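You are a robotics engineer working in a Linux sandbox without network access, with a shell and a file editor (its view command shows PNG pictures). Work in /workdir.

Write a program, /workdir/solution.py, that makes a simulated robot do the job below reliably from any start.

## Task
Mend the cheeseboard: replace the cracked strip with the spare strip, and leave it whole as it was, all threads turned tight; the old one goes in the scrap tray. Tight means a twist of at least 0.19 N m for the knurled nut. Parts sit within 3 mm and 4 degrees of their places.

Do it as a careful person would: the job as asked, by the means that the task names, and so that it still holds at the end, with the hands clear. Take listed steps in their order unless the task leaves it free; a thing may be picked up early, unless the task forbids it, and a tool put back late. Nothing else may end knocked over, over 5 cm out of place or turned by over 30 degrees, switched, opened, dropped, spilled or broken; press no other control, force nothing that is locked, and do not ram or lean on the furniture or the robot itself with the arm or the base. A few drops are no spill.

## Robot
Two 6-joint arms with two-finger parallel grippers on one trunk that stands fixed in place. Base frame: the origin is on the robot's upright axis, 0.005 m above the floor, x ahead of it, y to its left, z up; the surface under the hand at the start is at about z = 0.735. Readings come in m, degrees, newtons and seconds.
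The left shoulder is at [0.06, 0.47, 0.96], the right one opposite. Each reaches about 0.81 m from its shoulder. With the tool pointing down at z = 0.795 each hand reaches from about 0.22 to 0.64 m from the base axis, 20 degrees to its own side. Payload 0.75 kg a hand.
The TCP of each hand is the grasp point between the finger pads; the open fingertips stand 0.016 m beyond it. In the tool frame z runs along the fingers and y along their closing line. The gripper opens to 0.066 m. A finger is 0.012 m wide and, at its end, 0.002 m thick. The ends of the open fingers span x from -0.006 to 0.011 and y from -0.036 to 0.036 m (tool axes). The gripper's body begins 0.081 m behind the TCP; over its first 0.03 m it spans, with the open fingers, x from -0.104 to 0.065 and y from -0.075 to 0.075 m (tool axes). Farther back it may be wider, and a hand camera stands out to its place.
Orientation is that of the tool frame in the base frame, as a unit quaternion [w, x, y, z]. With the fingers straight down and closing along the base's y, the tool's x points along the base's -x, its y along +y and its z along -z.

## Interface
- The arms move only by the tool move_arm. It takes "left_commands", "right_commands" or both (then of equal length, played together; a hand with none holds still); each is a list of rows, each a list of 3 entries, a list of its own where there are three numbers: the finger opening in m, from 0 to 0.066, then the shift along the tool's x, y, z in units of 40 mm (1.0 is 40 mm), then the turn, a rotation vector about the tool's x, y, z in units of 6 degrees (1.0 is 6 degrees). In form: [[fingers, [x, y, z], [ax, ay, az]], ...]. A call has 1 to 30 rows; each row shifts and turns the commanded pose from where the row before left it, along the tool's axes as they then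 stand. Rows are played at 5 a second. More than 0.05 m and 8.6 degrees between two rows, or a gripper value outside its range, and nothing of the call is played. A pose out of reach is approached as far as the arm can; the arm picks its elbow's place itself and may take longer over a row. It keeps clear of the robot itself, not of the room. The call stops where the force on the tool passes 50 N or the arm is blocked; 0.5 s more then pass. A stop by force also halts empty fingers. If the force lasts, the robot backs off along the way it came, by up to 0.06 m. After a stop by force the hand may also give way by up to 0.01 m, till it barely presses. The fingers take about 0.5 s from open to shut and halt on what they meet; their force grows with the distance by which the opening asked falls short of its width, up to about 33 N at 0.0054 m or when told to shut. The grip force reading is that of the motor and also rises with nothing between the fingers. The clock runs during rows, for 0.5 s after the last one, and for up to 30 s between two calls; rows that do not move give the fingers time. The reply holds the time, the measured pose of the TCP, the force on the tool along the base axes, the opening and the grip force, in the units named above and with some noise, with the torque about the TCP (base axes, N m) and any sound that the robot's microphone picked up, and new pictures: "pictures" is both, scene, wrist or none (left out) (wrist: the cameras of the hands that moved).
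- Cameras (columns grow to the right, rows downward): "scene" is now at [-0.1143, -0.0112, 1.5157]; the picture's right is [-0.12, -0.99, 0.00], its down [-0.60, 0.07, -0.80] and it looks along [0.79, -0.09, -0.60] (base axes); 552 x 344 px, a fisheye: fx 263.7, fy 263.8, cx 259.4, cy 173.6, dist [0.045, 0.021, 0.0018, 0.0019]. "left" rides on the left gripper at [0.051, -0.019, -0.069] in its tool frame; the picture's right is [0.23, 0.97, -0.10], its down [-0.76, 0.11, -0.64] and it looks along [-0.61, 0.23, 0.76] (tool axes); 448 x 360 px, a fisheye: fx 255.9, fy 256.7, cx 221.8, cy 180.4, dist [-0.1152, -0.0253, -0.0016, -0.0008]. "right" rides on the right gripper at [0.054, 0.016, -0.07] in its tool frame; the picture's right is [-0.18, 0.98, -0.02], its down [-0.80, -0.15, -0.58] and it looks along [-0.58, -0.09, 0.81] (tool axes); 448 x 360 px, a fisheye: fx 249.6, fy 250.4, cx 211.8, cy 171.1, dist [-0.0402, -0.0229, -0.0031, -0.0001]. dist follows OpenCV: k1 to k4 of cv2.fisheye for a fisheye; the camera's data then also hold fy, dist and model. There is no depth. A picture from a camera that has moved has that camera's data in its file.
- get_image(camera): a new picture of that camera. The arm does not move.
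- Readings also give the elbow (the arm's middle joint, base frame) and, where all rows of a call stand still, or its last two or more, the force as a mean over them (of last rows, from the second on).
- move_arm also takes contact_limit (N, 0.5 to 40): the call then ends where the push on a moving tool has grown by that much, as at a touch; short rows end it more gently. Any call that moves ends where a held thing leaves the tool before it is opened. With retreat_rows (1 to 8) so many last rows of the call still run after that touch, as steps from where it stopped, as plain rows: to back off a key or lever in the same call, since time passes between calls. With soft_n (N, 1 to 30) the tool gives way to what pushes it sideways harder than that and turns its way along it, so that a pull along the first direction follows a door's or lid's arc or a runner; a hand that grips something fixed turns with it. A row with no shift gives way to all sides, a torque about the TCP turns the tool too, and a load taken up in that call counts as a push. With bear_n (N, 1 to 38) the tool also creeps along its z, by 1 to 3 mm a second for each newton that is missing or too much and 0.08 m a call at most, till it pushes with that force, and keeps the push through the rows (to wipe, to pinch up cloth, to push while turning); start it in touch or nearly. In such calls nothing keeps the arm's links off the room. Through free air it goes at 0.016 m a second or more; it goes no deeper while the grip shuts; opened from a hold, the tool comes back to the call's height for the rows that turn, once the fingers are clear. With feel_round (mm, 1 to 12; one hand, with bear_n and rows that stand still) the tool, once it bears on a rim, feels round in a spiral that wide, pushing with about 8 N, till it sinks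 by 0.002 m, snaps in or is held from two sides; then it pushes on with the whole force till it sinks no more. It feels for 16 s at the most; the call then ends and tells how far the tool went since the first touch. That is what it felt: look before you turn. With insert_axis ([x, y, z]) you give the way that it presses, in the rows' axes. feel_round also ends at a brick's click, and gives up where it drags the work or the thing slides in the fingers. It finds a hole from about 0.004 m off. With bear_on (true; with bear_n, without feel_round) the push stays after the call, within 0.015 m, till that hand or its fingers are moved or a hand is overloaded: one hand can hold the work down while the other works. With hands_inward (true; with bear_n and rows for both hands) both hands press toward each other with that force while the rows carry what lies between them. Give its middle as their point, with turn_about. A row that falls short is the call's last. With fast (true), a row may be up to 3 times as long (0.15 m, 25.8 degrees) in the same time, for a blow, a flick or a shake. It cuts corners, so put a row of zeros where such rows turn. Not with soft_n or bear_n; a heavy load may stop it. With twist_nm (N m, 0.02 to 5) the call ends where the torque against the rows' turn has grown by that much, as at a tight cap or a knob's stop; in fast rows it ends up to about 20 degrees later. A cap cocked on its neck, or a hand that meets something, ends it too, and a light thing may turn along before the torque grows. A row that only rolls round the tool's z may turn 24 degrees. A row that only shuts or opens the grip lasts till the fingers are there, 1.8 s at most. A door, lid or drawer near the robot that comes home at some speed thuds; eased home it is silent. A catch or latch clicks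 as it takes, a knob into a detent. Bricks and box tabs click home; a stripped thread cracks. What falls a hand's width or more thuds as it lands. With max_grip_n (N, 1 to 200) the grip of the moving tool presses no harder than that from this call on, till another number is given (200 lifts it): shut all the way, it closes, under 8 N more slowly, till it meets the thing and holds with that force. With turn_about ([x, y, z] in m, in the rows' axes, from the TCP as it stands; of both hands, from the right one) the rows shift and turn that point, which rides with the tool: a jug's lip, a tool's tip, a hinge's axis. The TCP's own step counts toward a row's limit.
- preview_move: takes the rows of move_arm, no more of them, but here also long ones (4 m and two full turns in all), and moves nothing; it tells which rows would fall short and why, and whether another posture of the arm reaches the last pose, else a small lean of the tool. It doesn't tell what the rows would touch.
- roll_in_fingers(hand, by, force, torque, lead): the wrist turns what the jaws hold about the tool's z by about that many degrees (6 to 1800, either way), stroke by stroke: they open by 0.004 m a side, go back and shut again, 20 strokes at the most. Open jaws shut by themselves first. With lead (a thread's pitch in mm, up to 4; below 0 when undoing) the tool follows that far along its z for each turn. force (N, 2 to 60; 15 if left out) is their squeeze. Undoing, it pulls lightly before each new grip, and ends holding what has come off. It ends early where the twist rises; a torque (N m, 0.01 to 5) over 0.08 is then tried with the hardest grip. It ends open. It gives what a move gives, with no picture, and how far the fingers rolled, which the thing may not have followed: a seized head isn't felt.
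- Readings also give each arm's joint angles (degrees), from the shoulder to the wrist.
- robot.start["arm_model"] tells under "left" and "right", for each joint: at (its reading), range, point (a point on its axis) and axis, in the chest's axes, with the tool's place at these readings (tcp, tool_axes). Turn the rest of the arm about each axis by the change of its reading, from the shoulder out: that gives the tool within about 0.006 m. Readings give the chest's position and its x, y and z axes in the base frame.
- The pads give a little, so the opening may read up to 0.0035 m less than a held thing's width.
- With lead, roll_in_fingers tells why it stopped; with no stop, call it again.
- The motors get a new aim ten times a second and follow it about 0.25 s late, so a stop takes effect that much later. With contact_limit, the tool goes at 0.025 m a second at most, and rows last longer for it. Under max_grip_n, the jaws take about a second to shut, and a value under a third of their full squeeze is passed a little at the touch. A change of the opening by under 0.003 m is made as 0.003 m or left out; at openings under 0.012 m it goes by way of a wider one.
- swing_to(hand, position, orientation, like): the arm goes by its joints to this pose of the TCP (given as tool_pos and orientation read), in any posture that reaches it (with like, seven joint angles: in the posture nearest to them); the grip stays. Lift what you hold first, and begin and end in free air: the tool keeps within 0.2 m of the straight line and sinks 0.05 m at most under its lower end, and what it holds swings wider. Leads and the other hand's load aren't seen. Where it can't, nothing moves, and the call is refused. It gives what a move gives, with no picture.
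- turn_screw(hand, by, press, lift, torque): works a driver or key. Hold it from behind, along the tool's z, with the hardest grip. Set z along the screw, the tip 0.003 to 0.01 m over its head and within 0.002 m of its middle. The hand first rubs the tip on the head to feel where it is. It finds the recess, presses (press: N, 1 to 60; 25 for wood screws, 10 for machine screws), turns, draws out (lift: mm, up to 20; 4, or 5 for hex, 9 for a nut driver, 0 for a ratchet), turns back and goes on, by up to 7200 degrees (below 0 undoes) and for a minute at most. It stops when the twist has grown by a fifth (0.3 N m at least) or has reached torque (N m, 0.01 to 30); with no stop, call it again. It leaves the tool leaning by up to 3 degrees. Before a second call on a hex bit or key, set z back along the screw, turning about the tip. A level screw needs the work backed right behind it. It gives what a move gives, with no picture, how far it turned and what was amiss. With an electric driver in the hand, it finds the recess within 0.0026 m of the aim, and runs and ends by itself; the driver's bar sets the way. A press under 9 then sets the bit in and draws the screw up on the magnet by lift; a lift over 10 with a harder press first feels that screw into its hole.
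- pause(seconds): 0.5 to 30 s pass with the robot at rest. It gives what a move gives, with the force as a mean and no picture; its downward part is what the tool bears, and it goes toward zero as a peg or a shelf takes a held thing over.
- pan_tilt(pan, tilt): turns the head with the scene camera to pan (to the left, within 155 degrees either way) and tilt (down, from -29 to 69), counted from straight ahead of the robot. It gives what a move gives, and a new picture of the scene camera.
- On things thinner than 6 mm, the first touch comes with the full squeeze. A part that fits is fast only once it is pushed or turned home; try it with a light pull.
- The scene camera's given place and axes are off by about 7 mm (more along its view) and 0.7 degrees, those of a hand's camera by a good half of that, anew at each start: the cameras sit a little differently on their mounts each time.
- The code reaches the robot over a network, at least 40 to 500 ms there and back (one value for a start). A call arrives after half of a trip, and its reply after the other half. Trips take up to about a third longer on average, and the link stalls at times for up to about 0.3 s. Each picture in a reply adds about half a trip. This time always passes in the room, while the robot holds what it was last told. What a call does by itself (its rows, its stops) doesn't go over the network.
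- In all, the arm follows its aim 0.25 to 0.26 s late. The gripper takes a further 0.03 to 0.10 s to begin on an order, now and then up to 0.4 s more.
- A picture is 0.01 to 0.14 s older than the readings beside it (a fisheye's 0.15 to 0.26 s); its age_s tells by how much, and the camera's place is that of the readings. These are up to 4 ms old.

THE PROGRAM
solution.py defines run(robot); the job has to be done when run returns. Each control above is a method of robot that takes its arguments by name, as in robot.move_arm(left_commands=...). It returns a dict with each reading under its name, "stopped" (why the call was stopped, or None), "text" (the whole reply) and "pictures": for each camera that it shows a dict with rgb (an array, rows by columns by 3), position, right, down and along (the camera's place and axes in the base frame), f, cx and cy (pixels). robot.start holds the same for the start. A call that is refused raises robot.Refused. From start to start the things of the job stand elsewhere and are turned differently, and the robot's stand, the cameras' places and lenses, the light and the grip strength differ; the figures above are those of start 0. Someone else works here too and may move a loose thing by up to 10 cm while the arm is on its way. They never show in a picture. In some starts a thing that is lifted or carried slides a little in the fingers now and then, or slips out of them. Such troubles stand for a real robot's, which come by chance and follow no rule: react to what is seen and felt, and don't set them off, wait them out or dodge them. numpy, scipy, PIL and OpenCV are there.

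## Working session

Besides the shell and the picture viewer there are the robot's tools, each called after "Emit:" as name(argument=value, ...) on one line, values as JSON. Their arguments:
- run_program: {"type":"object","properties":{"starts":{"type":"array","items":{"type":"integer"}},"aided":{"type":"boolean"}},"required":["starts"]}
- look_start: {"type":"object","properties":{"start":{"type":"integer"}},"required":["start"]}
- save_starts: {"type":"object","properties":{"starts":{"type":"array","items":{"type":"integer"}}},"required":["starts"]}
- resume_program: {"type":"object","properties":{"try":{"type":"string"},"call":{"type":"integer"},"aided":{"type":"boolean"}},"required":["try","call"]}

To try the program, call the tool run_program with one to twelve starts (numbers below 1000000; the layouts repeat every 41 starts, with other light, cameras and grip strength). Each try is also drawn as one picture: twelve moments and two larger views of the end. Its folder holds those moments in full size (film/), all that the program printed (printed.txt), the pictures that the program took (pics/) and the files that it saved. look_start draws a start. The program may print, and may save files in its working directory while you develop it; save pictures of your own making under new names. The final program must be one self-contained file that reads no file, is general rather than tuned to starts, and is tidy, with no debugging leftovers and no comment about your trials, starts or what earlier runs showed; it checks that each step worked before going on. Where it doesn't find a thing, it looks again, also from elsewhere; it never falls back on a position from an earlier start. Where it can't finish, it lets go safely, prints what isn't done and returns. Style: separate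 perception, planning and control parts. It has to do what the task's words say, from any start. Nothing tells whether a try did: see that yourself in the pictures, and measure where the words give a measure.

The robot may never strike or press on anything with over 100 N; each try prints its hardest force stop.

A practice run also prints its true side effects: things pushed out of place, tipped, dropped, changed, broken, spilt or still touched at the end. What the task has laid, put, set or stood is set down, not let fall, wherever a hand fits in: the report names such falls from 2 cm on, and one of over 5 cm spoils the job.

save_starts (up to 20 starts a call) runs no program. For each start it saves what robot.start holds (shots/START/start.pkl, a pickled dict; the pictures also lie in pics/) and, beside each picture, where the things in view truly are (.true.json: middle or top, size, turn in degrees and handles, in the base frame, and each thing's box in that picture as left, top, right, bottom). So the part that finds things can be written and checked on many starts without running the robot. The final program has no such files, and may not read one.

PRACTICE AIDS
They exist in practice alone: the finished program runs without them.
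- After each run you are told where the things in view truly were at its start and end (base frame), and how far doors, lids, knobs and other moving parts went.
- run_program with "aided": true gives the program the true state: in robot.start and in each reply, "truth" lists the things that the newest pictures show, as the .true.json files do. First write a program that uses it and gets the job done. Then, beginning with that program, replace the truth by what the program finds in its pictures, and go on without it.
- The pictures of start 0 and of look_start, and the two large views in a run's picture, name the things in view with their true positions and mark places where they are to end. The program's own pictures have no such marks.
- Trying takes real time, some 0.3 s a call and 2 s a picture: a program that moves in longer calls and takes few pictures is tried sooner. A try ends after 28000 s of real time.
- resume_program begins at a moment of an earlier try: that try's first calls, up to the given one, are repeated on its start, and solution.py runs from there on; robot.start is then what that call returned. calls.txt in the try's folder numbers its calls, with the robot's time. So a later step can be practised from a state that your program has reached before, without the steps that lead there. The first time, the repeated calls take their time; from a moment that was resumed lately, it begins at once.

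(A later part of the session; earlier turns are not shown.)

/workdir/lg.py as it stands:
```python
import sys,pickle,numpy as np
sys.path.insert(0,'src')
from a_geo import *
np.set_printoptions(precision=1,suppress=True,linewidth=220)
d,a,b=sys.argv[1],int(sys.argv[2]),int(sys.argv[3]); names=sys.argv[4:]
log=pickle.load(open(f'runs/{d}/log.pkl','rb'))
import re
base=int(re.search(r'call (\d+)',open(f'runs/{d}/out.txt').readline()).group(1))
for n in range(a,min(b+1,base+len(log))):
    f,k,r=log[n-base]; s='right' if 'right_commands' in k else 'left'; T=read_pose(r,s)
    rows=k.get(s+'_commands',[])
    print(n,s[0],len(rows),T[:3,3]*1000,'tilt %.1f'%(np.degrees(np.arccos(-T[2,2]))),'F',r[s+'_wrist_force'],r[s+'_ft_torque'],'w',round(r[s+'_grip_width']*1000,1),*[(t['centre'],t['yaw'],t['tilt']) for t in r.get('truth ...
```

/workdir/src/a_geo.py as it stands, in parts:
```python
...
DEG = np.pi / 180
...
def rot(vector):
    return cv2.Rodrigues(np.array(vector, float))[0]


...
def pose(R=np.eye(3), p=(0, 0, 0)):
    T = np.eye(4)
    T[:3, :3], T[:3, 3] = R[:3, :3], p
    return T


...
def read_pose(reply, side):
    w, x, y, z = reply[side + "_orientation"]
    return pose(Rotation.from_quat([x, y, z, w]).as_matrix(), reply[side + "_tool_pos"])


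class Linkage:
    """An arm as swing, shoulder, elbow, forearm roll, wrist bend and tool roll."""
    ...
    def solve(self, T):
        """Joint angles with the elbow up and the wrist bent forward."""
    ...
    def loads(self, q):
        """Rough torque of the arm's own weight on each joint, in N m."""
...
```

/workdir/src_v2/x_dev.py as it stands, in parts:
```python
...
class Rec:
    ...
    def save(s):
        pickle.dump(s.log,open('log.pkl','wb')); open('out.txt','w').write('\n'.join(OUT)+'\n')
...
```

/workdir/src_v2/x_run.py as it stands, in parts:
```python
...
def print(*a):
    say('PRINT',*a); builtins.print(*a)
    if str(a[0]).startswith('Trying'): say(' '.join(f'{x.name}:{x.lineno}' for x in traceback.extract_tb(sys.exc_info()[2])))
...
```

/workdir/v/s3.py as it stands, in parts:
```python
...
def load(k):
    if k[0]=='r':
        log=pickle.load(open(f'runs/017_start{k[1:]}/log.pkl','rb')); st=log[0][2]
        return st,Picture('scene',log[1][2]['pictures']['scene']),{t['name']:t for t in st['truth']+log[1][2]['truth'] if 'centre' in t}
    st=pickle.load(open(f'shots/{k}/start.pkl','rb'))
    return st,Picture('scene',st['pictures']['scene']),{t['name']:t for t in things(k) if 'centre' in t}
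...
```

Emit:
run_program(starts=[41,76,51,78,9,61,65,49,74,80,45,62], aided=true)

```text
start 41: the program ran to its end; ended at 2346 s after 1076 calls; force stops 0; side effects: none; picture: runs/025_start41/film.png
truly, at the start (base frame, m): rod strip middle [0.503, 0.077, 0.838], turned -89.0 degrees; padauk board strip middle [0.503, 0.077, 0.783], turned -89.0 degrees; maple board strip middle [0.503, 0.077, 0.802], turned -89.0 degrees; spare strip middle [0.554, 0.373, 0.763], turned -89.0 degrees; maple board strip middle [0.503, 0.077, 0.864], turned -89.0 degrees; handle strip middle [0.503, 0.077, 0.897], turned -89.0 degrees; knurled nut middle [0.502, 0.148, 0.925], turned -89.0 degrees; knurled nut middle [0.504, 0.006, 0.925], turned -89.0 degrees; cracked strip middle [0.503, 0.077, 0.833], turned -89.0 degrees; scrap tray top [0.37, -0.196, 0.739], turned -96.0 degrees; scrap tray middle [0.37, -0.196, 0.754], turned -96.0 degrees; board cradle middle [0.503, 0.077, 0.751], turned -89.0 degrees; repair parts board middle [0.469, 0.372, 0.742], turned -89.0 degrees
truly, at the end (base frame, m): rod strip middle [0.503, 0.077, 0.838], turned -89.0 degrees; padauk board strip middle [0.504, 0.077, 0.783], turned -89.0 degrees; maple board strip middle [0.504, 0.077, 0.802], turned -89.0 degrees; spare strip middle [0.504, 0.077, 0.833], turned -89.0 degrees; maple board strip middle [0.504, 0.077, 0.864], turned -89.0 degrees; handle strip middle [0.504, 0.077, 0.897], turned -89.0 degrees; knurled nut middle [0.503, 0.147, 0.925], turned -94.0 degrees; knurled nut middle [0.504, 0.006, 0.925], turned -13.0 degrees; cracked strip middle [0.368, -0.196, 0.758], turned -96.0 degrees; scrap tray top [0.37, -0.196, 0.739], turned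 -96.0 degrees; scrap tray middle [0.37, -0.196, 0.754], turned -96.0 degrees; repair parts board middle [0.469, 0.372, 0.742], turned -89.0 degrees
Trying again, as the cracked slipped out.
Trying again, as the handle jams on the rods.
The near nut is tight, at 0.38 N m.
Trying again, as the far nut does not catch the thread.
Trying again, as the far nut does not catch the thread.
Trying again, as the left arm cannot follow a path.
The far nut is tight, at 0.40 N m.
end 1076

start 76: the program ran to its end; ended at 1408 s after 551 calls; force stops 0; side effects: none; picture: runs/025_start76/film.png
truly, at the start (base frame, m): rod strip middle [0.344, 0.127, 0.851], turned -88.0 degrees; padauk board strip middle [0.344, 0.127, 0.789], turned -88.0 degrees; maple board strip middle [0.344, 0.127, 0.81], turned -88.0 degrees; spare strip middle [0.4, 0.424, 0.765], turned -88.0 degrees; maple board strip middle [0.344, 0.127, 0.88], turned -88.0 degrees; handle strip middle [0.344, 0.127, 0.918], turned -88.0 degrees; knurled nut middle [0.341, 0.207, 0.949], turned -88.0 degrees; knurled nut middle [0.346, 0.047, 0.949], turned -88.0 degrees; cracked strip middle [0.344, 0.127, 0.845], turned -88.0 degrees; scrap tray top [0.392, -0.185, 0.738], turned -69.0 degrees; board cradle middle [0.344, 0.127, 0.752], turned -88.0 degrees; leaflet middle [0.602, 0.22, 0.867], turned -96.0 degrees; repair parts board middle [0.304, 0.421, 0.742], turned -88.0 degrees; scrap tray middle [0.392, -0.185, 0.755], turned -69.0 degrees
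truly, at the end (base frame, m): rod strip middle [0.357, 0.129, 0.851], turned -74.0 degrees; padauk board strip middle [0.357, 0.129, 0.789], turned -74.0 degrees; maple board strip middle [0.357, 0.129, 0.81], turned -74.0 degrees; spare strip middle [0.357, 0.129, 0.845], turned -74.0 degrees; maple board strip middle [0.357, 0.129, 0.88], turned -73.0 degrees; handle strip middle [0.357, 0.129, 0.918], turned -73.0 degrees; knurled nut middle [0.335, 0.206, 0.949], turned 50.0 degrees; knurled nut middle [0.38, 0.052, 0.949], turned -47.0 degrees; cracked strip middle [0.391, -0.183, 0.76], turned -69.0 degrees; scrap tray top [0.392, -0.185, 0.738], turned -69.0 degrees; repair parts board middle [0.304, 0.428, 0.742], turned -88.0 degrees; scrap tray middle [0.392, -0.185, 0.755], turned -69.0 degrees; board cradle middle [0.357, 0.129, 0.752], turned -74.0 degrees; leaflet middle [0.602, 0.22, 0.867], turned -96.0 degrees
Trying again, as the left hand was stopped in its swing.
Trying again, as the cradle is not seen in its place.
The near nut is tight, at 0.48 N m.
The far nut is tight, at 0.48 N m.
end 551

start 51: the program ran to its end; ended at 1556 s after 642 calls; force stops 0; side effects: none; picture: runs/025_start51/film.png
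truly, at the start (base frame, m): rod strip middle [0.391, 0.071, 0.859], turned -90.0 degrees; padauk board strip middle [0.391, 0.071, 0.797], turned -90.0 degrees; maple board strip middle [0.391, 0.071, 0.818], turned -90.0 degrees; spare strip middle [0.46, 0.366, 0.773], turned -90.0 degrees; maple board strip middle [0.391, 0.071, 0.889], turned -90.0 degrees; handle strip middle [0.391, 0.071, 0.926], turned -90.0 degrees; knurled nut middle [0.392, 0.152, 0.958], turned -90.0 degrees; knurled nut middle [0.39, -0.009, 0.958], turned -90.0 degrees; cracked strip middle [0.391, 0.071, 0.853], turned -90.0 degrees; scrap tray top [0.368, -0.273, 0.746], turned -94.0 degrees; board cradle middle [0.391, 0.071, 0.76], turned -90.0 degrees; repair parts board middle [0.363, 0.367, 0.75], turned -90.0 degrees; scrap tray middle [0.368, -0.273, 0.764], turned -94.0 degrees
truly, at the end (base frame, m): rod strip middle [0.391, 0.072, 0.859], turned -91.0 degrees; padauk board strip middle [0.391, 0.071, 0.797], turned -91.0 degrees; maple board strip middle [0.392, 0.072, 0.818], turned -91.0 degrees; spare strip middle [0.391, 0.072, 0.853], turned -91.0 degrees; maple board strip middle [0.391, 0.071, 0.889], turned -91.0 degrees; handle strip middle [0.391, 0.071, 0.926], turned -91.0 degrees; knurled nut middle [0.392, 0.152, 0.957], turned 149.0 degrees; knurled nut middle [0.39, -0.009, 0.957], turned 62.0 degrees; cracked strip middle [0.369, -0.269, 0.768], turned -94.0 degrees; scrap tray top [0.368, -0.273, 0.746], turned -94.0 degrees; scrap tray middle [0.368, -0.273, 0.764], turned -94.0 degrees; repair parts board middle [0.364, 0.367, 0.75], turned -91.0 degrees; board cradle middle [0.391, 0.071, 0.76], turned -90.0 degrees
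Trying again, as the maple is not seen in its place.
The near nut is tight, at 0.42 N m.
The far nut is tight, at 0.44 N m.
end 642

start 78: the program ran to its end; ended at 1581 s after 719 calls; force stops 0; side effects: none; picture: runs/025_start78/film.png
truly, at the start (base frame, m): rod strip middle [0.44, 0.058, 0.85], turned -85.0 degrees; padauk board strip middle [0.44, 0.058, 0.795], turned -85.0 degrees; maple board strip middle [0.44, 0.058, 0.814], turned -85.0 degrees; spare strip middle [0.466, 0.357, 0.774], turned -85.0 degrees; maple board strip middle [0.44, 0.058, 0.876], turned -85.0 degrees; handle strip middle [0.44, 0.058, 0.908], turned -85.0 degrees; knurled nut middle [0.433, 0.128, 0.936], turned -85.0 degrees; knurled nut middle [0.446, -0.012, 0.936], turned -85.0 degrees; cracked strip middle [0.44, 0.058, 0.845], turned -85.0 degrees; scrap tray top [0.375, -0.268, 0.751], turned -94.0 degrees; scrap tray middle [0.375, -0.268, 0.766], turned -94.0 degrees; board cradle middle [0.44, 0.058, 0.763], turned -85.0 degrees; repair parts board middle [0.419, 0.363, 0.754], turned -99.0 degrees
truly, at the end (base frame, m): rod strip middle [0.44, 0.057, 0.85], turned -85.0 degrees; padauk board strip middle [0.439, 0.057, 0.795], turned -85.0 degrees; maple board strip middle [0.439, 0.057, 0.814], turned -85.0 degrees; spare strip middle [0.439, 0.057, 0.845], turned -85.0 degrees; maple board strip middle [0.439, 0.058, 0.876], turned -85.0 degrees; handle strip middle [0.439, 0.057, 0.908], turned -85.0 degrees; knurled nut middle [0.433, 0.127, 0.936], turned -3.0 degrees; knurled nut middle [0.446, -0.013, 0.936], turned -174.0 degrees; cracked strip middle [0.378, -0.263, 0.77], turned -95.0 degrees; scrap tray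 top [0.375, -0.268, 0.751], turned -94.0 degrees; scrap tray middle [0.375, -0.268, 0.766], turned -94.0 degrees; repair parts board middle [0.419, 0.363, 0.754], turned -99.0 degrees
Trying again, as the maple jams on the rods.
Trying again, as the cradle is not seen in its place.
The near nut is tight, at 0.34 N m.
The far nut is tight, at 0.41 N m.
end 719

start 9: the program ran to its end; ended at 2378 s after 1009 calls; force stops 0; side effects: none; picture: runs/025_start9/film.png
truly, at the start (base frame, m): rod strip middle [0.372, 0.09, 0.854], turned -88.0 degrees; padauk board strip middle [0.372, 0.09, 0.795], turned -88.0 degrees; maple board strip middle [0.372, 0.09, 0.815], turned -88.0 degrees; spare strip middle [0.425, 0.386, 0.772], turned -88.0 degrees; maple board strip middle [0.372, 0.09, 0.882], turned -88.0 degrees; handle strip middle [0.372, 0.09, 0.918], turned -88.0 degrees; knurled nut middle [0.37, 0.166, 0.948], turned -88.0 degrees; knurled nut middle [0.375, 0.013, 0.948], turned -88.0 degrees; cracked strip middle [0.372, 0.09, 0.849], turned -88.0 degrees; scrap tray top [0.35, -0.23, 0.747], turned -90.0 degrees; board cradle middle [0.372, 0.09, 0.76], turned -88.0 degrees; repair parts board middle [0.299, 0.395, 0.751], turned -82.0 degrees; scrap tray middle [0.35, -0.23, 0.763], turned -90.0 degrees; leaflet middle [0.582, 0.011, 0.876], turned -81.0 degrees
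truly, at the end (base frame, m): rod strip middle [0.372, 0.089, 0.854], turned -88.0 degrees; padauk board strip middle [0.372, 0.089, 0.795], turned -88.0 degrees; maple board strip middle [0.373, 0.089, 0.815], turned -88.0 degrees; spare strip middle [0.372, 0.089, 0.849], turned -88.0 degrees; maple board strip middle [0.372, 0.089, 0.882], turned -88.0 degrees; handle strip middle [0.372, 0.089, 0.918], turned -89.0 degrees; knurled nut middle [0.37, 0.165, 0.948], turned -144.0 degrees; knurled nut middle [0.374, 0.013, 0.948], turned -121.0 degrees; cracked strip middle [0.348, -0.226, 0.767], turned -90.0 degrees; scrap tray top [0.35, -0.23, 0.747], turned -90.0 degrees; scrap tray middle [0.35, -0.23, 0.763], turned -90.0 degrees; repair parts board middle [0.304, 0.389, 0.751], turned -81.0 degrees; board cradle middle [0.372, 0.089, 0.76], turned -88.0 degrees
Trying again, as the cracked slipped out.
Trying again, as the cradle is not seen in its place.
Trying again, as the handle does not go onto the rods.
Trying again, as the handle does not go onto the rods.
Trying again, as the handle does not go onto the rods.
Trying again, as the handle does not go onto the rods.
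Trying again, as the handle does not go onto the rods.
The near nut is tight, at 0.42 N m.
Trying again, as the far nut slipped out.
The far nut is tight, at 0.40 N m.
end 1009

start 61: the program ran to its end; ended at 1187 s after 535 calls; force stops 5, the hardest at 50 N; side effects: striped nut2 is still touched; striped kit is still touched; picture: runs/025_start61/film.png
truly, at the start (base frame, m): rod strip middle [0.442, 0.036, 0.841], turned -88.0 degrees; padauk board strip middle [0.442, 0.036, 0.785], turned -88.0 degrees; maple board strip middle [0.442, 0.036, 0.804], turned -88.0 degrees; spare strip middle [0.487, 0.333, 0.764], turned -88.0 degrees; maple board strip middle [0.442, 0.036, 0.868], turned -88.0 degrees; handle strip middle [0.442, 0.036, 0.902], turned -88.0 degrees; knurled nut middle [0.439, 0.108, 0.93], turned -88.0 degrees; knurled nut middle [0.445, -0.037, 0.93], turned -88.0 degrees; cracked strip middle [0.442, 0.036, 0.836], turned -88.0 degrees; scrap tray top [0.451, -0.255, 0.74], turned -82.0 degrees; board cradle middle [0.442, 0.036, 0.752], turned -88.0 degrees; scrap tray middle [0.451, -0.255, 0.755], turned -82.0 degrees; repair parts board middle [0.4, 0.329, 0.743], turned -88.0 degrees
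truly, at the end (base frame, m): rod strip middle [0.458, 0.042, 0.841], turned -68.0 degrees; padauk board strip middle [0.458, 0.042, 0.785], turned -68.0 degrees; maple board strip middle [0.458, 0.042, 0.804], turned -68.0 degrees; spare strip middle [0.458, 0.042, 0.836], turned -68.0 degrees; maple board strip middle [0.458, 0.042, 0.868], turned -68.0 degrees; handle strip middle [0.458, 0.042, 0.902], turned -68.0 degrees; knurled nut middle [0.431, 0.109, 0.93], turned 117.0 degrees; knurled nut middle [0.425, 0.439, 0.77], turned -89.0 degrees; cracked strip middle [0.453, -0.253, 0.759], turned -83.0 degrees; scrap tray top [0.451, -0.255, 0.74], turned -82.0 degrees; repair parts board middle [0.424, 0.323, 0.743], turned -87.0 degrees; finishing pyramid middle [0.506, 0.717, 0.897], turned 74.0 degrees; finishing pyramid middle [0.433, 0.782, 0.897], turned 127.0 degrees; board cradle middle [0.457, 0.042, 0.752], turned -68.0 degrees; scrap tray middle [0.451, -0.255, 0.755], turned -82.0 degrees; oiled cherry cheese board middle [0.297, 0.834, 0.684], turned 92.0 degrees
The near nut is tight, at 0.42 N m.
Trying again, as the cradle is not seen in its place.
Trying again, as the left hand was stopped in its way down.
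Trying again, as the left hand was stopped in its way down.
Trying again, as the left hand was stopped in its way down.
Trying again, as the left hand was stopped in its way down.
step 10 <run_path>.Trouble: the left hand was stopped in its way down

start 65: the program ran to its end; ended at 1956 s after 990 calls; force stops 0; side effects: striped handle is still touched; picture: runs/025_start65/film.png
truly, at the start (base frame, m): rod strip middle [0.456, 0.058, 0.846], turned -86.0 degrees; padauk board strip middle [0.456, 0.058, 0.786], turned -86.0 degrees; maple board strip middle [0.456, 0.058, 0.807], turned -86.0 degrees; spare strip middle [0.5, 0.357, 0.763], turned -86.0 degrees; maple board strip middle [0.456, 0.058, 0.875], turned -86.0 degrees; handle strip middle [0.456, 0.058, 0.912], turned -86.0 degrees; knurled nut middle [0.451, 0.136, 0.942], turned -86.0 degrees; knurled nut middle [0.461, -0.019, 0.942], turned -86.0 degrees; cracked strip middle [0.456, 0.058, 0.841], turned -86.0 degrees; scrap tray top [0.503, -0.262, 0.737], turned -85.0 degrees; board cradle middle [0.456, 0.058, 0.75], turned -86.0 degrees; repair parts board middle [0.406, 0.351, 0.74], turned -86.0 degrees
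truly, at the end (base frame, m): rod strip middle [0.456, 0.058, 0.846], turned -86.0 degrees; padauk board strip middle [0.456, 0.058, 0.786], turned -86.0 degrees; maple board strip middle [0.457, 0.058, 0.807], turned -86.0 degrees; spare strip middle [0.456, 0.058, 0.841], turned -86.0 degrees; maple board strip middle [0.455, 0.058, 0.875], turned -86.0 degrees; handle strip middle [0.458, 0.049, 0.971], turned -87.0 degrees; knurled nut middle [0.424, 0.468, 0.75], turned 96.0 degrees; knurled nut middle [0.368, 0.466, 0.75], turned -168.0 degrees; cracked strip middle [0.502, -0.26, 0.758], turned -86.0 degrees; scrap tray top [0.503, -0.262, 0.737], turned -85.0 degrees; board cradle middle [0.456, 0.059, 0.75], turned -86.0 degrees; leaflet middle [0.76, 0.039, 0.865], turned -90.0 degrees; repair parts board middle [0.407, 0.351, 0.74], turned -86.0 degrees; scrap tray middle [0.503, -0.262, 0.754], turned -85.0 degrees
Trying again, as the maple is not seen in its place.
Trying again, as the handle does not go onto the rods.
Trying again, as the handle does not go onto the rods.
Trying again, as the handle does not go onto the rods.
Trying again, as the handle does not go onto the rods.
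Trying again, as the handle does not go onto the rods.
step 8 <run_path>.Trouble: the handle does not go onto the rods

start 49: the program ran to its end; ended at 1254 s after 455 calls; force stops 0; side effects: none; picture: runs/025_start49/film.png
truly, at the start (base frame, m): rod strip middle [0.368, 0.112, 0.837], turned -91.0 degrees; padauk board strip middle [0.368, 0.112, 0.78], turned -91.0 degrees; maple board strip middle [0.368, 0.112, 0.8], turned -91.0 degrees; spare strip middle [0.428, 0.407, 0.759], turned -91.0 degrees; maple board strip middle [0.368, 0.112, 0.864], turned -91.0 degrees; handle strip middle [0.368, 0.112, 0.898], turned -91.0 degrees; knurled nut middle [0.368, 0.185, 0.927], turned -91.0 degrees; knurled nut middle [0.367, 0.039, 0.927], turned -91.0 degrees; cracked strip middle [0.368, 0.112, 0.832], turned -91.0 degrees; scrap tray top [0.37, -0.186, 0.734], turned -97.0 degrees; board cradle middle [0.368, 0.112, 0.747], turned -91.0 degrees; scrap tray middle [0.37, -0.186, 0.75], turned -97.0 degrees; repair parts board middle [0.34, 0.407, 0.738], turned -91.0 degrees; leaflet middle [0.647, 0.089, 0.863], turned -95.0 degrees
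truly, at the end (base frame, m): rod strip middle [0.368, 0.113, 0.837], turned -91.0 degrees; padauk board strip middle [0.367, 0.113, 0.78], turned -91.0 degrees; maple board strip middle [0.368, 0.113, 0.8], turned -91.0 degrees; spare strip middle [0.368, 0.112, 0.832], turned -91.0 degrees; maple board strip middle [0.368, 0.112, 0.864], turned -91.0 degrees; handle strip middle [0.368, 0.113, 0.898], turned -91.0 degrees; knurled nut middle [0.368, 0.186, 0.927], turned 147.0 degrees; knurled nut middle [0.367, 0.039, 0.927], turned 60.0 degrees; cracked strip middle [0.371, -0.182, 0.754], turned -97.0 degrees; scrap tray top [0.37, -0.186, 0.734], turned -97.0 degrees; scrap tray middle [0.37, -0.186, 0.75], turned -97.0 degrees; repair parts board middle [0.341, 0.407, 0.738], turned -91.0 degrees; board cradle middle [0.368, 0.112, 0.747], turned -91.0 degrees
The near nut is tight, at 0.44 N m.
The far nut is tight, at 0.39 N m.
end 455

start 74: the program ran to its end; ended at 565 s after 210 calls; force stops 0; side effects: the hand isn't clear of striped foot; striped nut2 was turned back after it was tightened; picture: runs/025_start74/film.png
truly, at the start (base frame, m): rod strip middle [0.479, 0.146, 0.845], turned -86.0 degrees; padauk board strip middle [0.479, 0.146, 0.784], turned -86.0 degrees; maple board strip middle [0.479, 0.146, 0.805], turned -86.0 degrees; spare strip middle [0.524, 0.445, 0.761], turned -86.0 degrees; maple board strip middle [0.479, 0.146, 0.874], turned -86.0 degrees; handle strip middle [0.479, 0.146, 0.911], turned -86.0 degrees; knurled nut middle [0.474, 0.225, 0.942], turned -86.0 degrees; knurled nut middle [0.484, 0.068, 0.942], turned -86.0 degrees; cracked strip middle [0.479, 0.146, 0.84], turned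 -86.0 degrees; scrap tray top [0.359, -0.12, 0.735], turned -82.0 degrees; scrap tray middle [0.359, -0.12, 0.752], turned -82.0 degrees; board cradle middle [0.479, 0.146, 0.749], turned -86.0 degrees; repair parts board middle [0.491, 0.455, 0.739], turned -99.0 degrees
truly, at the end (base frame, m): rod strip middle [0.479, 0.147, 0.845], turned -86.0 degrees; padauk board strip middle [0.479, 0.147, 0.784], turned -86.0 degrees; maple board strip middle [0.479, 0.147, 0.805], turned -86.0 degrees; spare strip middle [0.524, 0.445, 0.761], turned -86.0 degrees; maple board strip middle [0.479, 0.147, 0.875], turned -86.0 degrees; handle strip middle [0.479, 0.146, 0.911], turned -86.0 degrees; knurled nut middle [0.484, 0.068, 0.946], turned 151.0 degrees; cracked strip middle [0.479, 0.147, 0.84], turned -86.0 degrees; scrap tray top [0.359, -0.12, 0.735], turned -82.0 degrees; board cradle middle [0.479, 0.146, 0.749], turned -86.0 degrees; scrap tray middle [0.359, -0.12, 0.752], turned -82.0 degrees; leaflet middle [0.815, 0.118, 0.863], turned -84.0 degrees
Trying again, as the fingers did not shut on the far nut.
Trying again, as the fingers did not shut on the far nut.
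Trying again, as the fingers did not shut on the far nut.
Trying again, as the fingers did not shut on the far nut.
Trying again, as the fingers did not shut on the far nut.
step 2 <run_path>.Trouble: the fingers did not shut on the far nut

start 80: the program ran to its end; ended at 1065 s after 438 calls; force stops 0; side effects: none; picture: runs/025_start80/film.png
truly, at the start (base frame, m): rod strip middle [0.373, 0.111, 0.84], turned -90.0 degrees; padauk board strip middle [0.373, 0.111, 0.784], turned -90.0 degrees; maple board strip middle [0.373, 0.111, 0.804], turned -90.0 degrees; spare strip middle [0.427, 0.406, 0.764], turned -90.0 degrees; maple board strip middle [0.373, 0.111, 0.866], turned -90.0 degrees; handle strip middle [0.373, 0.111, 0.9], turned -90.0 degrees; knurled nut middle [0.373, 0.183, 0.928], turned -90.0 degrees; knurled nut middle [0.373, 0.04, 0.928], turned -90.0 degrees; cracked strip middle [0.373, 0.111, 0.835], turned -90.0 degrees; scrap tray top [0.452, -0.162, 0.74], turned -133.0 degrees; board cradle middle [0.373, 0.111, 0.752], turned -90.0 degrees; scrap tray middle [0.452, -0.162, 0.755], turned -133.0 degrees
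truly, at the end (base frame, m): rod strip middle [0.373, 0.111, 0.84], turned -90.0 degrees; padauk board strip middle [0.372, 0.111, 0.784], turned -90.0 degrees; maple board strip middle [0.373, 0.111, 0.803], turned -90.0 degrees; spare strip middle [0.373, 0.111, 0.835], turned -90.0 degrees; maple board strip middle [0.373, 0.111, 0.866], turned -90.0 degrees; handle strip middle [0.373, 0.111, 0.9], turned -90.0 degrees; knurled nut middle [0.373, 0.183, 0.928], turned 137.0 degrees; knurled nut middle [0.373, 0.04, 0.928], turned -160.0 degrees; cracked strip middle [0.455, -0.158, 0.759], turned -133.0 degrees; scrap tray top [0.452, -0.162, 0.74], turned -133.0 degrees; repair parts board middle [0.342, 0.406, 0.743], turned -90.0 degrees; board cradle middle [0.373, 0.111, 0.752], turned -90.0 degrees; scrap tray middle [0.452, -0.162, 0.755], turned -133.0 degrees
The near nut is tight, at 0.41 N m.
The far nut is tight, at 0.40 N m.
end 438

start 45: the program ran to its end; ended at 576 s after 250 calls; force stops 0; side effects: the hand isn't clear of striped foot; striped nut2 was turned back after it was tightened; picture: runs/025_start45/film.png
truly, at the start (base frame, m): rod strip middle [0.416, 0.019, 0.848], turned -90.0 degrees; padauk board strip middle [0.416, 0.019, 0.788], turned -90.0 degrees; maple board strip middle [0.416, 0.019, 0.809], turned -90.0 degrees; spare strip middle [0.479, 0.314, 0.766], turned -90.0 degrees; maple board strip middle [0.416, 0.019, 0.877], turned -90.0 degrees; handle strip middle [0.416, 0.019, 0.913], turned -90.0 degrees; knurled nut middle [0.416, 0.096, 0.944], turned -90.0 degrees; knurled nut middle [0.416, -0.059, 0.944], turned -90.0 degrees; cracked strip middle [0.416, 0.019, 0.843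], turned -90.0 degrees; scrap tray top [0.379, -0.298, 0.74], turned -91.0 degrees; board cradle middle [0.416, 0.019, 0.753], turned -90.0 degrees; scrap tray middle [0.379, -0.298, 0.756], turned -91.0 degrees; repair parts board middle [0.386, 0.314, 0.743], turned -90.0 degrees
truly, at the end (base frame, m): rod strip middle [0.416, 0.018, 0.848], turned -90.0 degrees; padauk board strip middle [0.416, 0.018, 0.788], turned -90.0 degrees; maple board strip middle [0.416, 0.018, 0.809], turned -90.0 degrees; spare strip middle [0.479, 0.314, 0.766], turned -90.0 degrees; maple board strip middle [0.416, 0.018, 0.877], turned -90.0 degrees; handle strip middle [0.416, 0.018, 0.913], turned -90.0 degrees; knurled nut middle [0.412, 0.43, 0.753], turned 44.0 degrees; knurled nut middle [0.416, -0.059, 0.947], turned 102.0 degrees; cracked strip middle [0.416, 0.018, 0.843], turned -90.0 degrees; scrap tray top [0.379, -0.298, 0.74], turned -91.0 degrees; board cradle middle [0.416, 0.019, 0.753], turned -90.0 degrees; leaflet middle [0.678, -0.075, 0.868], turned -93.0 degrees; scrap tray middle [0.379, -0.298, 0.756], turned -91.0 degrees; repair parts board middle [0.386, 0.314, 0.743], turned -90.0 degrees
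Trying again, as the fingers did not shut on the far nut.
Trying again, as the fingers did not shut on the far nut.
Trying again, as the fingers did not shut on the far nut.
Trying again, as the fingers did not shut on the far nut.
Trying again, as the fingers did not shut on the far nut.
step 2 <run_path>.Trouble: the fingers did not shut on the far nut

start 62: the program ran to its end; ended at 1276 s after 510 calls; force stops 0; side effects: none; picture: runs/025_start62/film.png
truly, at the start (base frame, m): rod strip middle [0.447, 0.157, 0.853], turned -87.0 degrees; padauk board strip middle [0.447, 0.157, 0.796], turned -87.0 degrees; maple board strip middle [0.447, 0.157, 0.815], turned -87.0 degrees; spare strip middle [0.491, 0.455, 0.774], turned -87.0 degrees; maple board strip middle [0.447, 0.157, 0.88], turned -87.0 degrees; handle strip middle [0.447, 0.157, 0.915], turned -87.0 degrees; knurled nut middle [0.444, 0.231, 0.944], turned -87.0 degrees; knurled nut middle [0.451, 0.084, 0.944], turned -87.0 degrees; cracked strip middle [0.447, 0.157, 0.848], turned -87.0 degrees; scrap tray top [0.376, -0.165, 0.749], turned -100.0 degrees; repair parts board middle [0.367, 0.465, 0.753], turned -96.0 degrees; scrap tray middle [0.376, -0.165, 0.765], turned -100.0 degrees; board cradle middle [0.447, 0.157, 0.762], turned -87.0 degrees
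truly, at the end (base frame, m): rod strip middle [0.447, 0.157, 0.853], turned -87.0 degrees; padauk board strip middle [0.447, 0.157, 0.796], turned -87.0 degrees; maple board strip middle [0.447, 0.157, 0.815], turned -87.0 degrees; spare strip middle [0.447, 0.157, 0.848], turned -87.0 degrees; maple board strip middle [0.447, 0.157, 0.88], turned -87.0 degrees; handle strip middle [0.447, 0.157, 0.914], turned -87.0 degrees; knurled nut middle [0.444, 0.231, 0.943], turned -47.0 degrees; knurled nut middle [0.451, 0.083, 0.943], turned 174.0 degrees; cracked strip middle [0.374, -0.161, 0.769], turned -100.0 degrees; scrap tray top [0.376, -0.165, 0.749], turned -100.0 degrees; scrap tray middle [0.376, -0.165, 0.765], turned -100.0 degrees; repair parts board middle [0.368, 0.465, 0.753], turned -96.0 degrees; board cradle middle [0.447, 0.157, 0.762], turned -87.0 degrees
The near nut is tight, at 0.38 N m.
Trying again, as the far nut is not seen in its place.
The far nut is tight, at 0.35 N m.
end 510
```

```bash
cd /workdir; for d in 74 45; do grep -m1 -B3 "PRINT Trying" runs/025_start$d/out.txt | cut -c1-160; n=$(grep -m1 -B3 "PRINT Trying" runs/025_start$d/out.txt | grep look | tail -1 | cut -d' ' -f1); python3 lg.py 025_start$d $((n-8)) $((n+2)) | cut -c1-150; done
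```

```text
120 t 377 lookl 0.1s  tray:0.77 cradle:0.76 
125 t 392 lookl 0.1s  tray:0.77 cradle:0.76 
134 t 417 lookl 0.1s  tray:0.77 cradle:0.74 
PRINT Trying again, as the fingers did not shut on the far nut.
126 l 8 [487.8  68.9 959.2] tilt 20.4 F [15.2, -11.3, 3.1] [0.01, 0.12, -0.06] w 39.8
127 l 8 [490.2  69.  965.7] tilt 20.9 F [14.4, -11.1, 3.3] [0.06, 0.14, -0.07] w 39.8
128 l 8 [487.6  68.8 960.5] tilt 20.5 F [14.6, -11.3, 3.0] [0.07, 0.16, -0.04] w 39.8
129 l 8 [488.3  69.7 960.7] tilt 20.4 F [14.1, -10.2, 2.0] [0.05, 0.17, -0.02] w 39.8
130 l 1 [488.4  69.9 960.6] tilt 20.4 F [14.8, -11.8, 3.0] [0.0, 0.09, -0.02] w 25.2
131 l 20 [487.1  66.4 969.8] tilt 26.9 F [-9.2, 13.7, -0.1] [0.1, -0.01, -0.11] w 25.2
132 l 1 [486.3  63.7 969.8] tilt 27.0 F [0.8, -1.2, 2.7] [0.07, 0.15, 0.06] w 40.3
133 l 21 [487.2  68.6 958.2] tilt 20.8 F [-13.2, 8.9, -3.6] [-0.05, -0.15, 0.08] w 40.3
134 l 1 [487.4  69.  958.9] tilt 20.8 F [-14.0, 10.4, -2.8] [-0.05, -0.12, 0.09] w 40.3
135 l 8 [488.4  69.  960.4] tilt 20.6 F [14.8, -11.7, 3.4] [0.03, 0.15, 0.0] w 40.3
136 l 8 [490.4  68.6 964.7] tilt 20.6 F [14.6, -11.3, 3.2] [0.07, 0.14, -0.06] w 40.3
156 t 413 lookl 0.1s  tray:0.83 cradle:0.75 
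165 t 434 lookl 0.1s  tray:0.88 cradle:0.75 
174 t 454 lookl 0.1s  tray:0.80 cradle:0.74 
PRINT Trying again, as the fingers did not shut on the far nut.
166 l 8 [422.2 -53.6 969.7] tilt 33.1 F [14.1, -16.2, 3.1] [0.15, 0.08, -0.09] w 39.8
167 l 8 [421.6 -54.5 972.2] tilt 33.3 F [13.6, -14.7, 3.3] [0.17, 0.11, -0.04] w 39.8
168 l 8 [421.2 -54.  968.7] tilt 33.2 F [14.1, -15.0, 2.3] [0.16, 0.07, -0.09] w 39.8
169 l 8 [421.6 -53.5 969.2] tilt 32.9 F [12.8, -15.0, 2.6] [0.19, 0.07, -0.09] w 39.8
170 l 1 [421.3 -53.5 969.1] tilt 33.0 F [13.5, -14.4, 3.0] [0.22, 0.04, -0.05] w 24.7
171 l 15 [416.3 -54.8 965.9] tilt 31.1 F [-7.5, 17.1, -0.5] [-0.21, -0.04, -0.04] w 24.7
172 l 1 [415.9 -54.4 965.7] tilt 30.9 F [-5.4, 11.5, -3.3] [-0.18, -0.1, -0.07] w 39.8
173 l 15 [420.4 -53.6 969.4] tilt 32.8 F [-12.0, 12.8, -3.4] [-0.09, -0.14, 0.13] w 39.8
174 l 1 [420.4 -53.6 969.5] tilt 32.8 F [-12.5, 12.6, -4.0] [-0.1, -0.16, 0.09] w 39.8
175 l 8 [420.6 -53.9 966.6] tilt 32.7 F [12.7, -14.5, 2.3] [0.16, 0.11, -0.09] w 39.8
176 l 8 [422.8 -54.  972.4] tilt 33.5 F [13.9, -14.8, 2.2] [0.2, 0.11, -0.09] w 39.8
```

```bash
cd /workdir; python3 lg.py 025_start74 137 140 | cut -c1-150; python3 lg.py 025_start45 177 180 | cut -c1-150; python3 - <<'E'
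import pickle,sys,numpy as np
sys.path.insert(0,'/workdir/src')
from a_geo import *
np.set_printoptions(precision=1,suppress=True,linewidth=200)
for d,a,b in(('025_start74',131,138),('025_start45',171,178)):
    log=pickle.load(open(f'/workdir/runs/{d}/log.pkl','rb'))
    C=read_pose(log[0][2],'left'); L=Linkage(log[0][2],'left'); ws=[]
    for n,(f,k,r) in enumerate(log):
        if 'left_commands' not in k: continue
        for g,s,w in k['left_commands']: C=C@pose(rot(np.array(w)*6*DEG),np.array(s)*.04)
        T=read_pose(r,'left')
        if r['stopped']: C=T
        if g==0 and len(k['left_commands'])==1 and n>80: ws.append(round(r['left_grip_width']*1000,1))
        if a<=n<=b and len(k['left_commands'])>1: print(n,'q',L.solve(T)/DEG,'dq',(L.solve(C)-L.solve(T))/DEG)
    print(ws)
E
python3 - <<'E'
import cv2,numpy as np
cv2.imwrite('/workdir/v/a.png',np.hstack([cv2.resize(cv2.imread(f'/workdir/runs/025_start{d}/o{n}.jpg'),None,fx=.7,fy=.7) for d,n in((74,134),(45,174))]))
E
```

```text
137 l 8 [490.3  67.6 965.8] tilt 20.9 F [15.0, -11.5, 3.9] [0.11, 0.09, -0.01] w 40.3
138 l 8 [490.5  67.5 967.2] tilt 20.8 F [14.9, -10.6, 2.8] [0.07, 0.14, -0.08] w 40.3
139 l 1 [490.4  67.6 965.9] tilt 20.9 F [15.6, -11.4, 4.1] [0.16, 0.11, -0.01] w 0.0
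140 l 1 [490.2  67.5 966.4] tilt 21.0 F [3.4, -3.6, -0.6] [-0.15, -0.1, 0.06] w 39.8
177 l 8 [422.1 -55.3 973.2] tilt 33.2 F [13.0, -14.7, 2.7] [0.21, 0.04, -0.09] w 39.8
178 l 8 [422.3 -55.2 976.7] tilt 33.5 F [13.0, -14.4, 2.7] [0.19, 0.09, -0.04] w 39.8
179 l 1 [422.2 -55.6 976.9] tilt 33.6 F [13.0, -14.7, 2.1] [0.17, 0.1, -0.03] w 0.0
180 l 1 [422.7 -54.9 975.6] tilt 33.6 F [13.5, -15.5, 3.1] [0.19, 0.09, -0.1] w 40.0
131 q [-52.   58.3  26.5  26.1  88.4 -73.3] dq [-0.3 -0.8  2.6  0.2 -1.8 -1.9]
133 q [-36.6  59.3  25.1 -19.9  89.3  70.9] dq [ 0.2 -1.   2.5 -0.  -1.5  0.7]
135 q [-36.5  59.9  23.7 -19.7  90.3  70.5] dq [ 0.1 -4.   4.3  0.3 -2.5  1. ]
136 q [-36.5  59.8  23.  -19.4  90.2  70.8] dq [ 0.1 -4.2  5.   0.1 -2.8  0.9]
137 q [-36.5  59.4  23.7 -19.6  89.6  70.8] dq [ 0.1 -4.   4.3  0.1 -2.4  0.9]
138 q [-36.6  59.7  22.8 -19.5  90.2  70.5] dq [ 0.2 -4.2  5.2 -0.  -2.9  1.2]
[25.5, 25.2, 25.8, 25.5, 25.8, 25.8, 25.2, 25.8, 25.2, 0.0, 0.0, 0.0, 0.0, 0.0, 0.0]
171 q [-63.   59.8  25.7  24.3  74.8 -53.3] dq [-0.2 -1.1  2.2  0.2 -0.9 -0.8]
173 q [-47.5  61.1  23.3 -26.8  76.5  56. ] dq [ 0.3 -1.2  2.6 -0.7 -0.9  0.9]
175 q [-47.4  62.   22.  -27.1  77.4  55.7] dq [ 0.3 -4.6  4.6 -0.5 -2.   1.2]
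176 q [-47.2  61.5  22.2 -27.5  76.9  56.3] dq [ 0.1 -4.6  4.4 -0.1 -2.   0.9]
177 q [-47.5  61.6  21.8 -26.9  76.9  55.9] dq [ 0.2 -4.7  4.9 -0.4 -2.1  1.1]
178 q [-47.5  61.2  21.9 -27.   76.8  55.9] dq [ 0.2 -4.5  4.7 -0.4 -2.1  1.2]
[25.0, 25.0, 25.0, 25.0, 25.0, 25.0, 25.0, 25.0, 25.0, 25.0, 25.0, 25.0, 25.0, 24.7, 0.0, 0.0, 0.0, 0.0, 0.0, 0.0]
```

View /workdir/v/a.png

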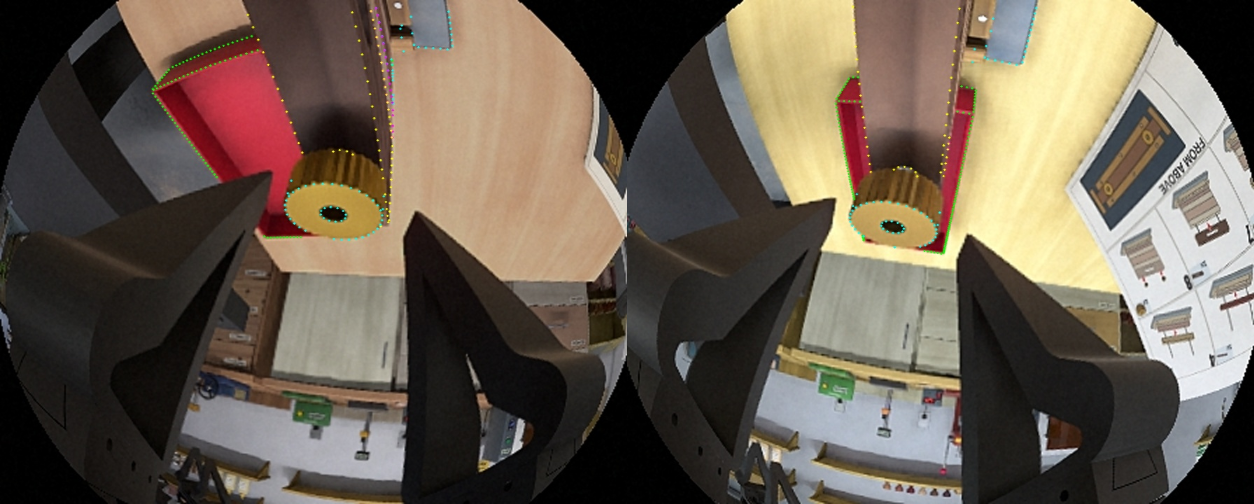

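```bash
cd /workdir; cat > v/lag2.py <<'E'
import pickle,sys,numpy as np,glob,os
sys.path.insert(0,'/workdir/src')
from a_geo import *
np.set_printoptions(precision=3,suppress=True,linewidth=200)
rows=[]
for d in sorted(sum([glob.glob('/workdir/runs/'+p+'*') for p in sys.argv[1:]],[])):
    log=pickle.load(open(f'{d}/log.pkl','rb'))
    C=read_pose(log[0][2],'left'); L=Linkage(log[0][2],'left'); sync=0; hist=[L.solve(C)]
    for n,(f,k,r) in enumerate(log):
        if f=='swing_to' and k['hand']=='left':
            w,x,y,z=k['orientation']; C=pose(Rotation.from_quat([x,y,z,w]).as_matrix(),k['position']); sync=1
        if 'left_commands' not in k: continue
        q0=L.solve(read_pose(log[n-1][2],'left')); cs=[]
        for g,s,w in k['left_commands']: C=C@pose(rot(np.array(w)*6*DEG),np.array(s)*.04); cs.append(L.solve(C))
        T=read_pose(r,'left'); q=L.solve(T)
        if r['stopped']: C=T; sync='measured one' in r['stopped']; continue
        if 'out of reach' in r['text']: sync=0
        if g>0 and len(cs)>5 and sync: rows.append(np.r_[q,cs[-1]-q,L.loads(q),cs[-1]-cs[-4],cs[-1]-cs[-2],q-q0,len(cs),int(d.split('start')[1])+1000*int(d.split('/')[-1][:3]),n])
np.save('/workdir/v/lag2.npy',rows); print(len(rows))
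E
python3 v/lag2.py 023 025; cat > v/lag3.py <<'E'
import numpy as np
np.set_printoptions(precision=2,suppress=True,linewidth=200)
A=np.load('/workdir/v/lag2.npy'); D=np.pi/180
q,dq,ld,m3,m1=A[:,:6]/D,A[:,6:12]/D,A[:,12:18],A[:,18:24]/D,A[:,24:30]/D
for j in range(6):
    s=(np.abs(m3[:,j])>.4)&(m3[:,j]*m1[:,j]>0); w=np.sign(m3[s,j]); l=ld[s,j]
    X=np.c_[1+0*w,l,w,w*np.abs(l)]; c=np.linalg.lstsq(X,dq[s,j],rcond=None)[0]; e=dq[s,j]-X@c
    print(j,s.sum(),c.round(3),'sd %.2f'%e.std(),'by elbow',[(b,round(e[k].mean(),2).item(),round(e[k].std(),2).item()) for a,b in((0,22),(22,30),(30,50),(50,90),(90,180)) if (k:=(q[s,2]>a)&(q[s,2]<=b)).sum()>3])
    if j in(1,2):
      for r in np.unique(A[s,-2]):
        k=A[s,-2]==r; print('   ',int(r),*['%+.2f'%e[k&(w==x)].mean() if (k&(w==x)).any() else '-' for x in(1,-1)],end='')
      print()
E
python3 v/lag3.py
```

```text
607
0 145 [0.07 0.   0.21 0.  ] sd 0.30 by elbow [(30, -0.06, 0.09), (50, -0.04, 0.11), (90, 0.18, 0.44), (180, -0.19, 0.26)]
1 317 [ 2.1  -0.31  0.72  0.04] sd 0.60 by elbow [(30, -0.29, 0.46), (50, 0.5, 0.32), (90, 0.33, 0.59), (180, -0.17, 0.55)]
    23009 - +0.15    23052 -0.74 -0.04    23054 +0.32 -0.09    23056 +0.70 +0.13    23060 +0.13 +0.75    23063 -0.05 -0.52    23068 -0.01 -0.00    23077 +0.76 +0.34    25009 +0.00 -0.14    25041 +0.24 +0.25    25049 +0.05 +0.08    25051 -0.31 +0.13    25061 +0.41 +0.33    25062 +0.38 +0.16    25076 -0.34 -0.17    25078 -0.36 -0.52    25080 +0.03 +0.04
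2 459 [-3.94  1.12 -1.17  0.38] sd 1.32 by elbow [(30, 1.06, 1.14), (50, -0.55, 0.99), (90, -0.88, 0.86), (180, 0.06, 0.87)]
    23009 - -1.06    23052 -0.67 +1.85    23054 +0.27 +0.02    23056 -0.77 -1.08    23060 -0.00 +0.44    23063 +0.40 +0.32    23068 -0.19 -1.29    23077 -1.15 -0.96    25009 +0.86 -0.14    25041 -0.74 -1.92    25049 -0.59 -1.12    25051 +0.32 +0.98    25061 -0.65 -0.80    25062 +0.54 -1.24    25076 -0.25 -0.94    25078 +0.54 +0.88    25080 -0.21 -0.83
3 215 [ 0.32  2.08 -0.03  1.32] sd 0.62 by elbow [(30, -0.06, 0.19), (50, -0.08, 0.27), (90, -0.24, 0.62), (180, 0.44, 0.98)]
4 527 [-0.43 -1.49  0.32 -0.92] sd 0.86 by elbow [(30, -0.7, 0.69), (50, 0.22, 0.71), (90, 0.47, 0.65), (180, 0.27, 0.8)]
5 410 [0.26 0.   0.08 0.  ] sd 0.74 by elbow [(30, -0.17, 0.37), (50, 0.18, 0.51), (90, 0.55, 0.9), (180, -0.72, 0.71)]
```

```bash
cd /workdir; sed -i "s/sync='measured one' in r\['stopped'\]/sync=0/; s/if g>0 and len(cs)>5 and sync/if (g>0 or len(cs)>18) and len(cs)>5 and sync/" v/lag2.py; python3 v/lag2.py 025;  python3 v/lag3.py; grep -c swing_to runs/025*/calls.txt | tr '\n' ' '
```

```text
105
0 34 [0.03 0.   0.17 0.  ] sd 0.07 by elbow [(30, 0.02, 0.06), (50, -0.0, 0.07), (90, 0.02, 0.05)]
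1 56 [-0.88 -0.04  0.72  0.04] sd 0.27 by elbow [(30, 0.02, 0.34), (50, 0.02, 0.33), (90, -0.13, 0.17), (180, 0.06, 0.11)]
    25041 -0.01 -0.01    25078 +0.04 +0.03
2 76 [ 1.88 -0.6  -1.86  0.64] sd 0.56 by elbow [(30, 0.06, 0.43), (50, 0.11, 0.62), (90, -0.44, 0.35), (180, 0.03, 0.18)]
    25041 +0.20 -0.11    25078 -0.45 +0.72
3 40 [-0.06 -0.5   0.23 -0.53] sd 0.18 by elbow [(30, 0.03, 0.2), (50, -0.04, 0.11), (90, 0.07, 0.19), (180, -0.02, 0.21)]
4 81 [ 0.16  0.38  0.52 -0.26] sd 0.40 by elbow [(30, -0.03, 0.29), (50, -0.04, 0.51), (90, 0.15, 0.26), (180, -0.04, 0.26)]
5 92 [0.1  0.   0.14 0.  ] sd 0.28 by elbow [(30, 0.06, 0.25), (50, 0.07, 0.27), (90, -0.17, 0.25), (180, -0.03, 0.25)]
runs/025_start41/calls.txt:5 runs/025_start45/calls.txt:0 runs/025_start49/calls.txt:0 runs/025_start51/calls.txt:0 runs/025_start61/calls.txt:0 runs/025_start62/calls.txt:0 runs/025_start65/calls.txt:0 runs/025_start74/calls.txt:0 runs/025_start76/calls.txt:0 runs/025_start78/calls.txt:1 runs/025_start80/calls.txt:0 runs/025_start9/calls.txt:0 
```

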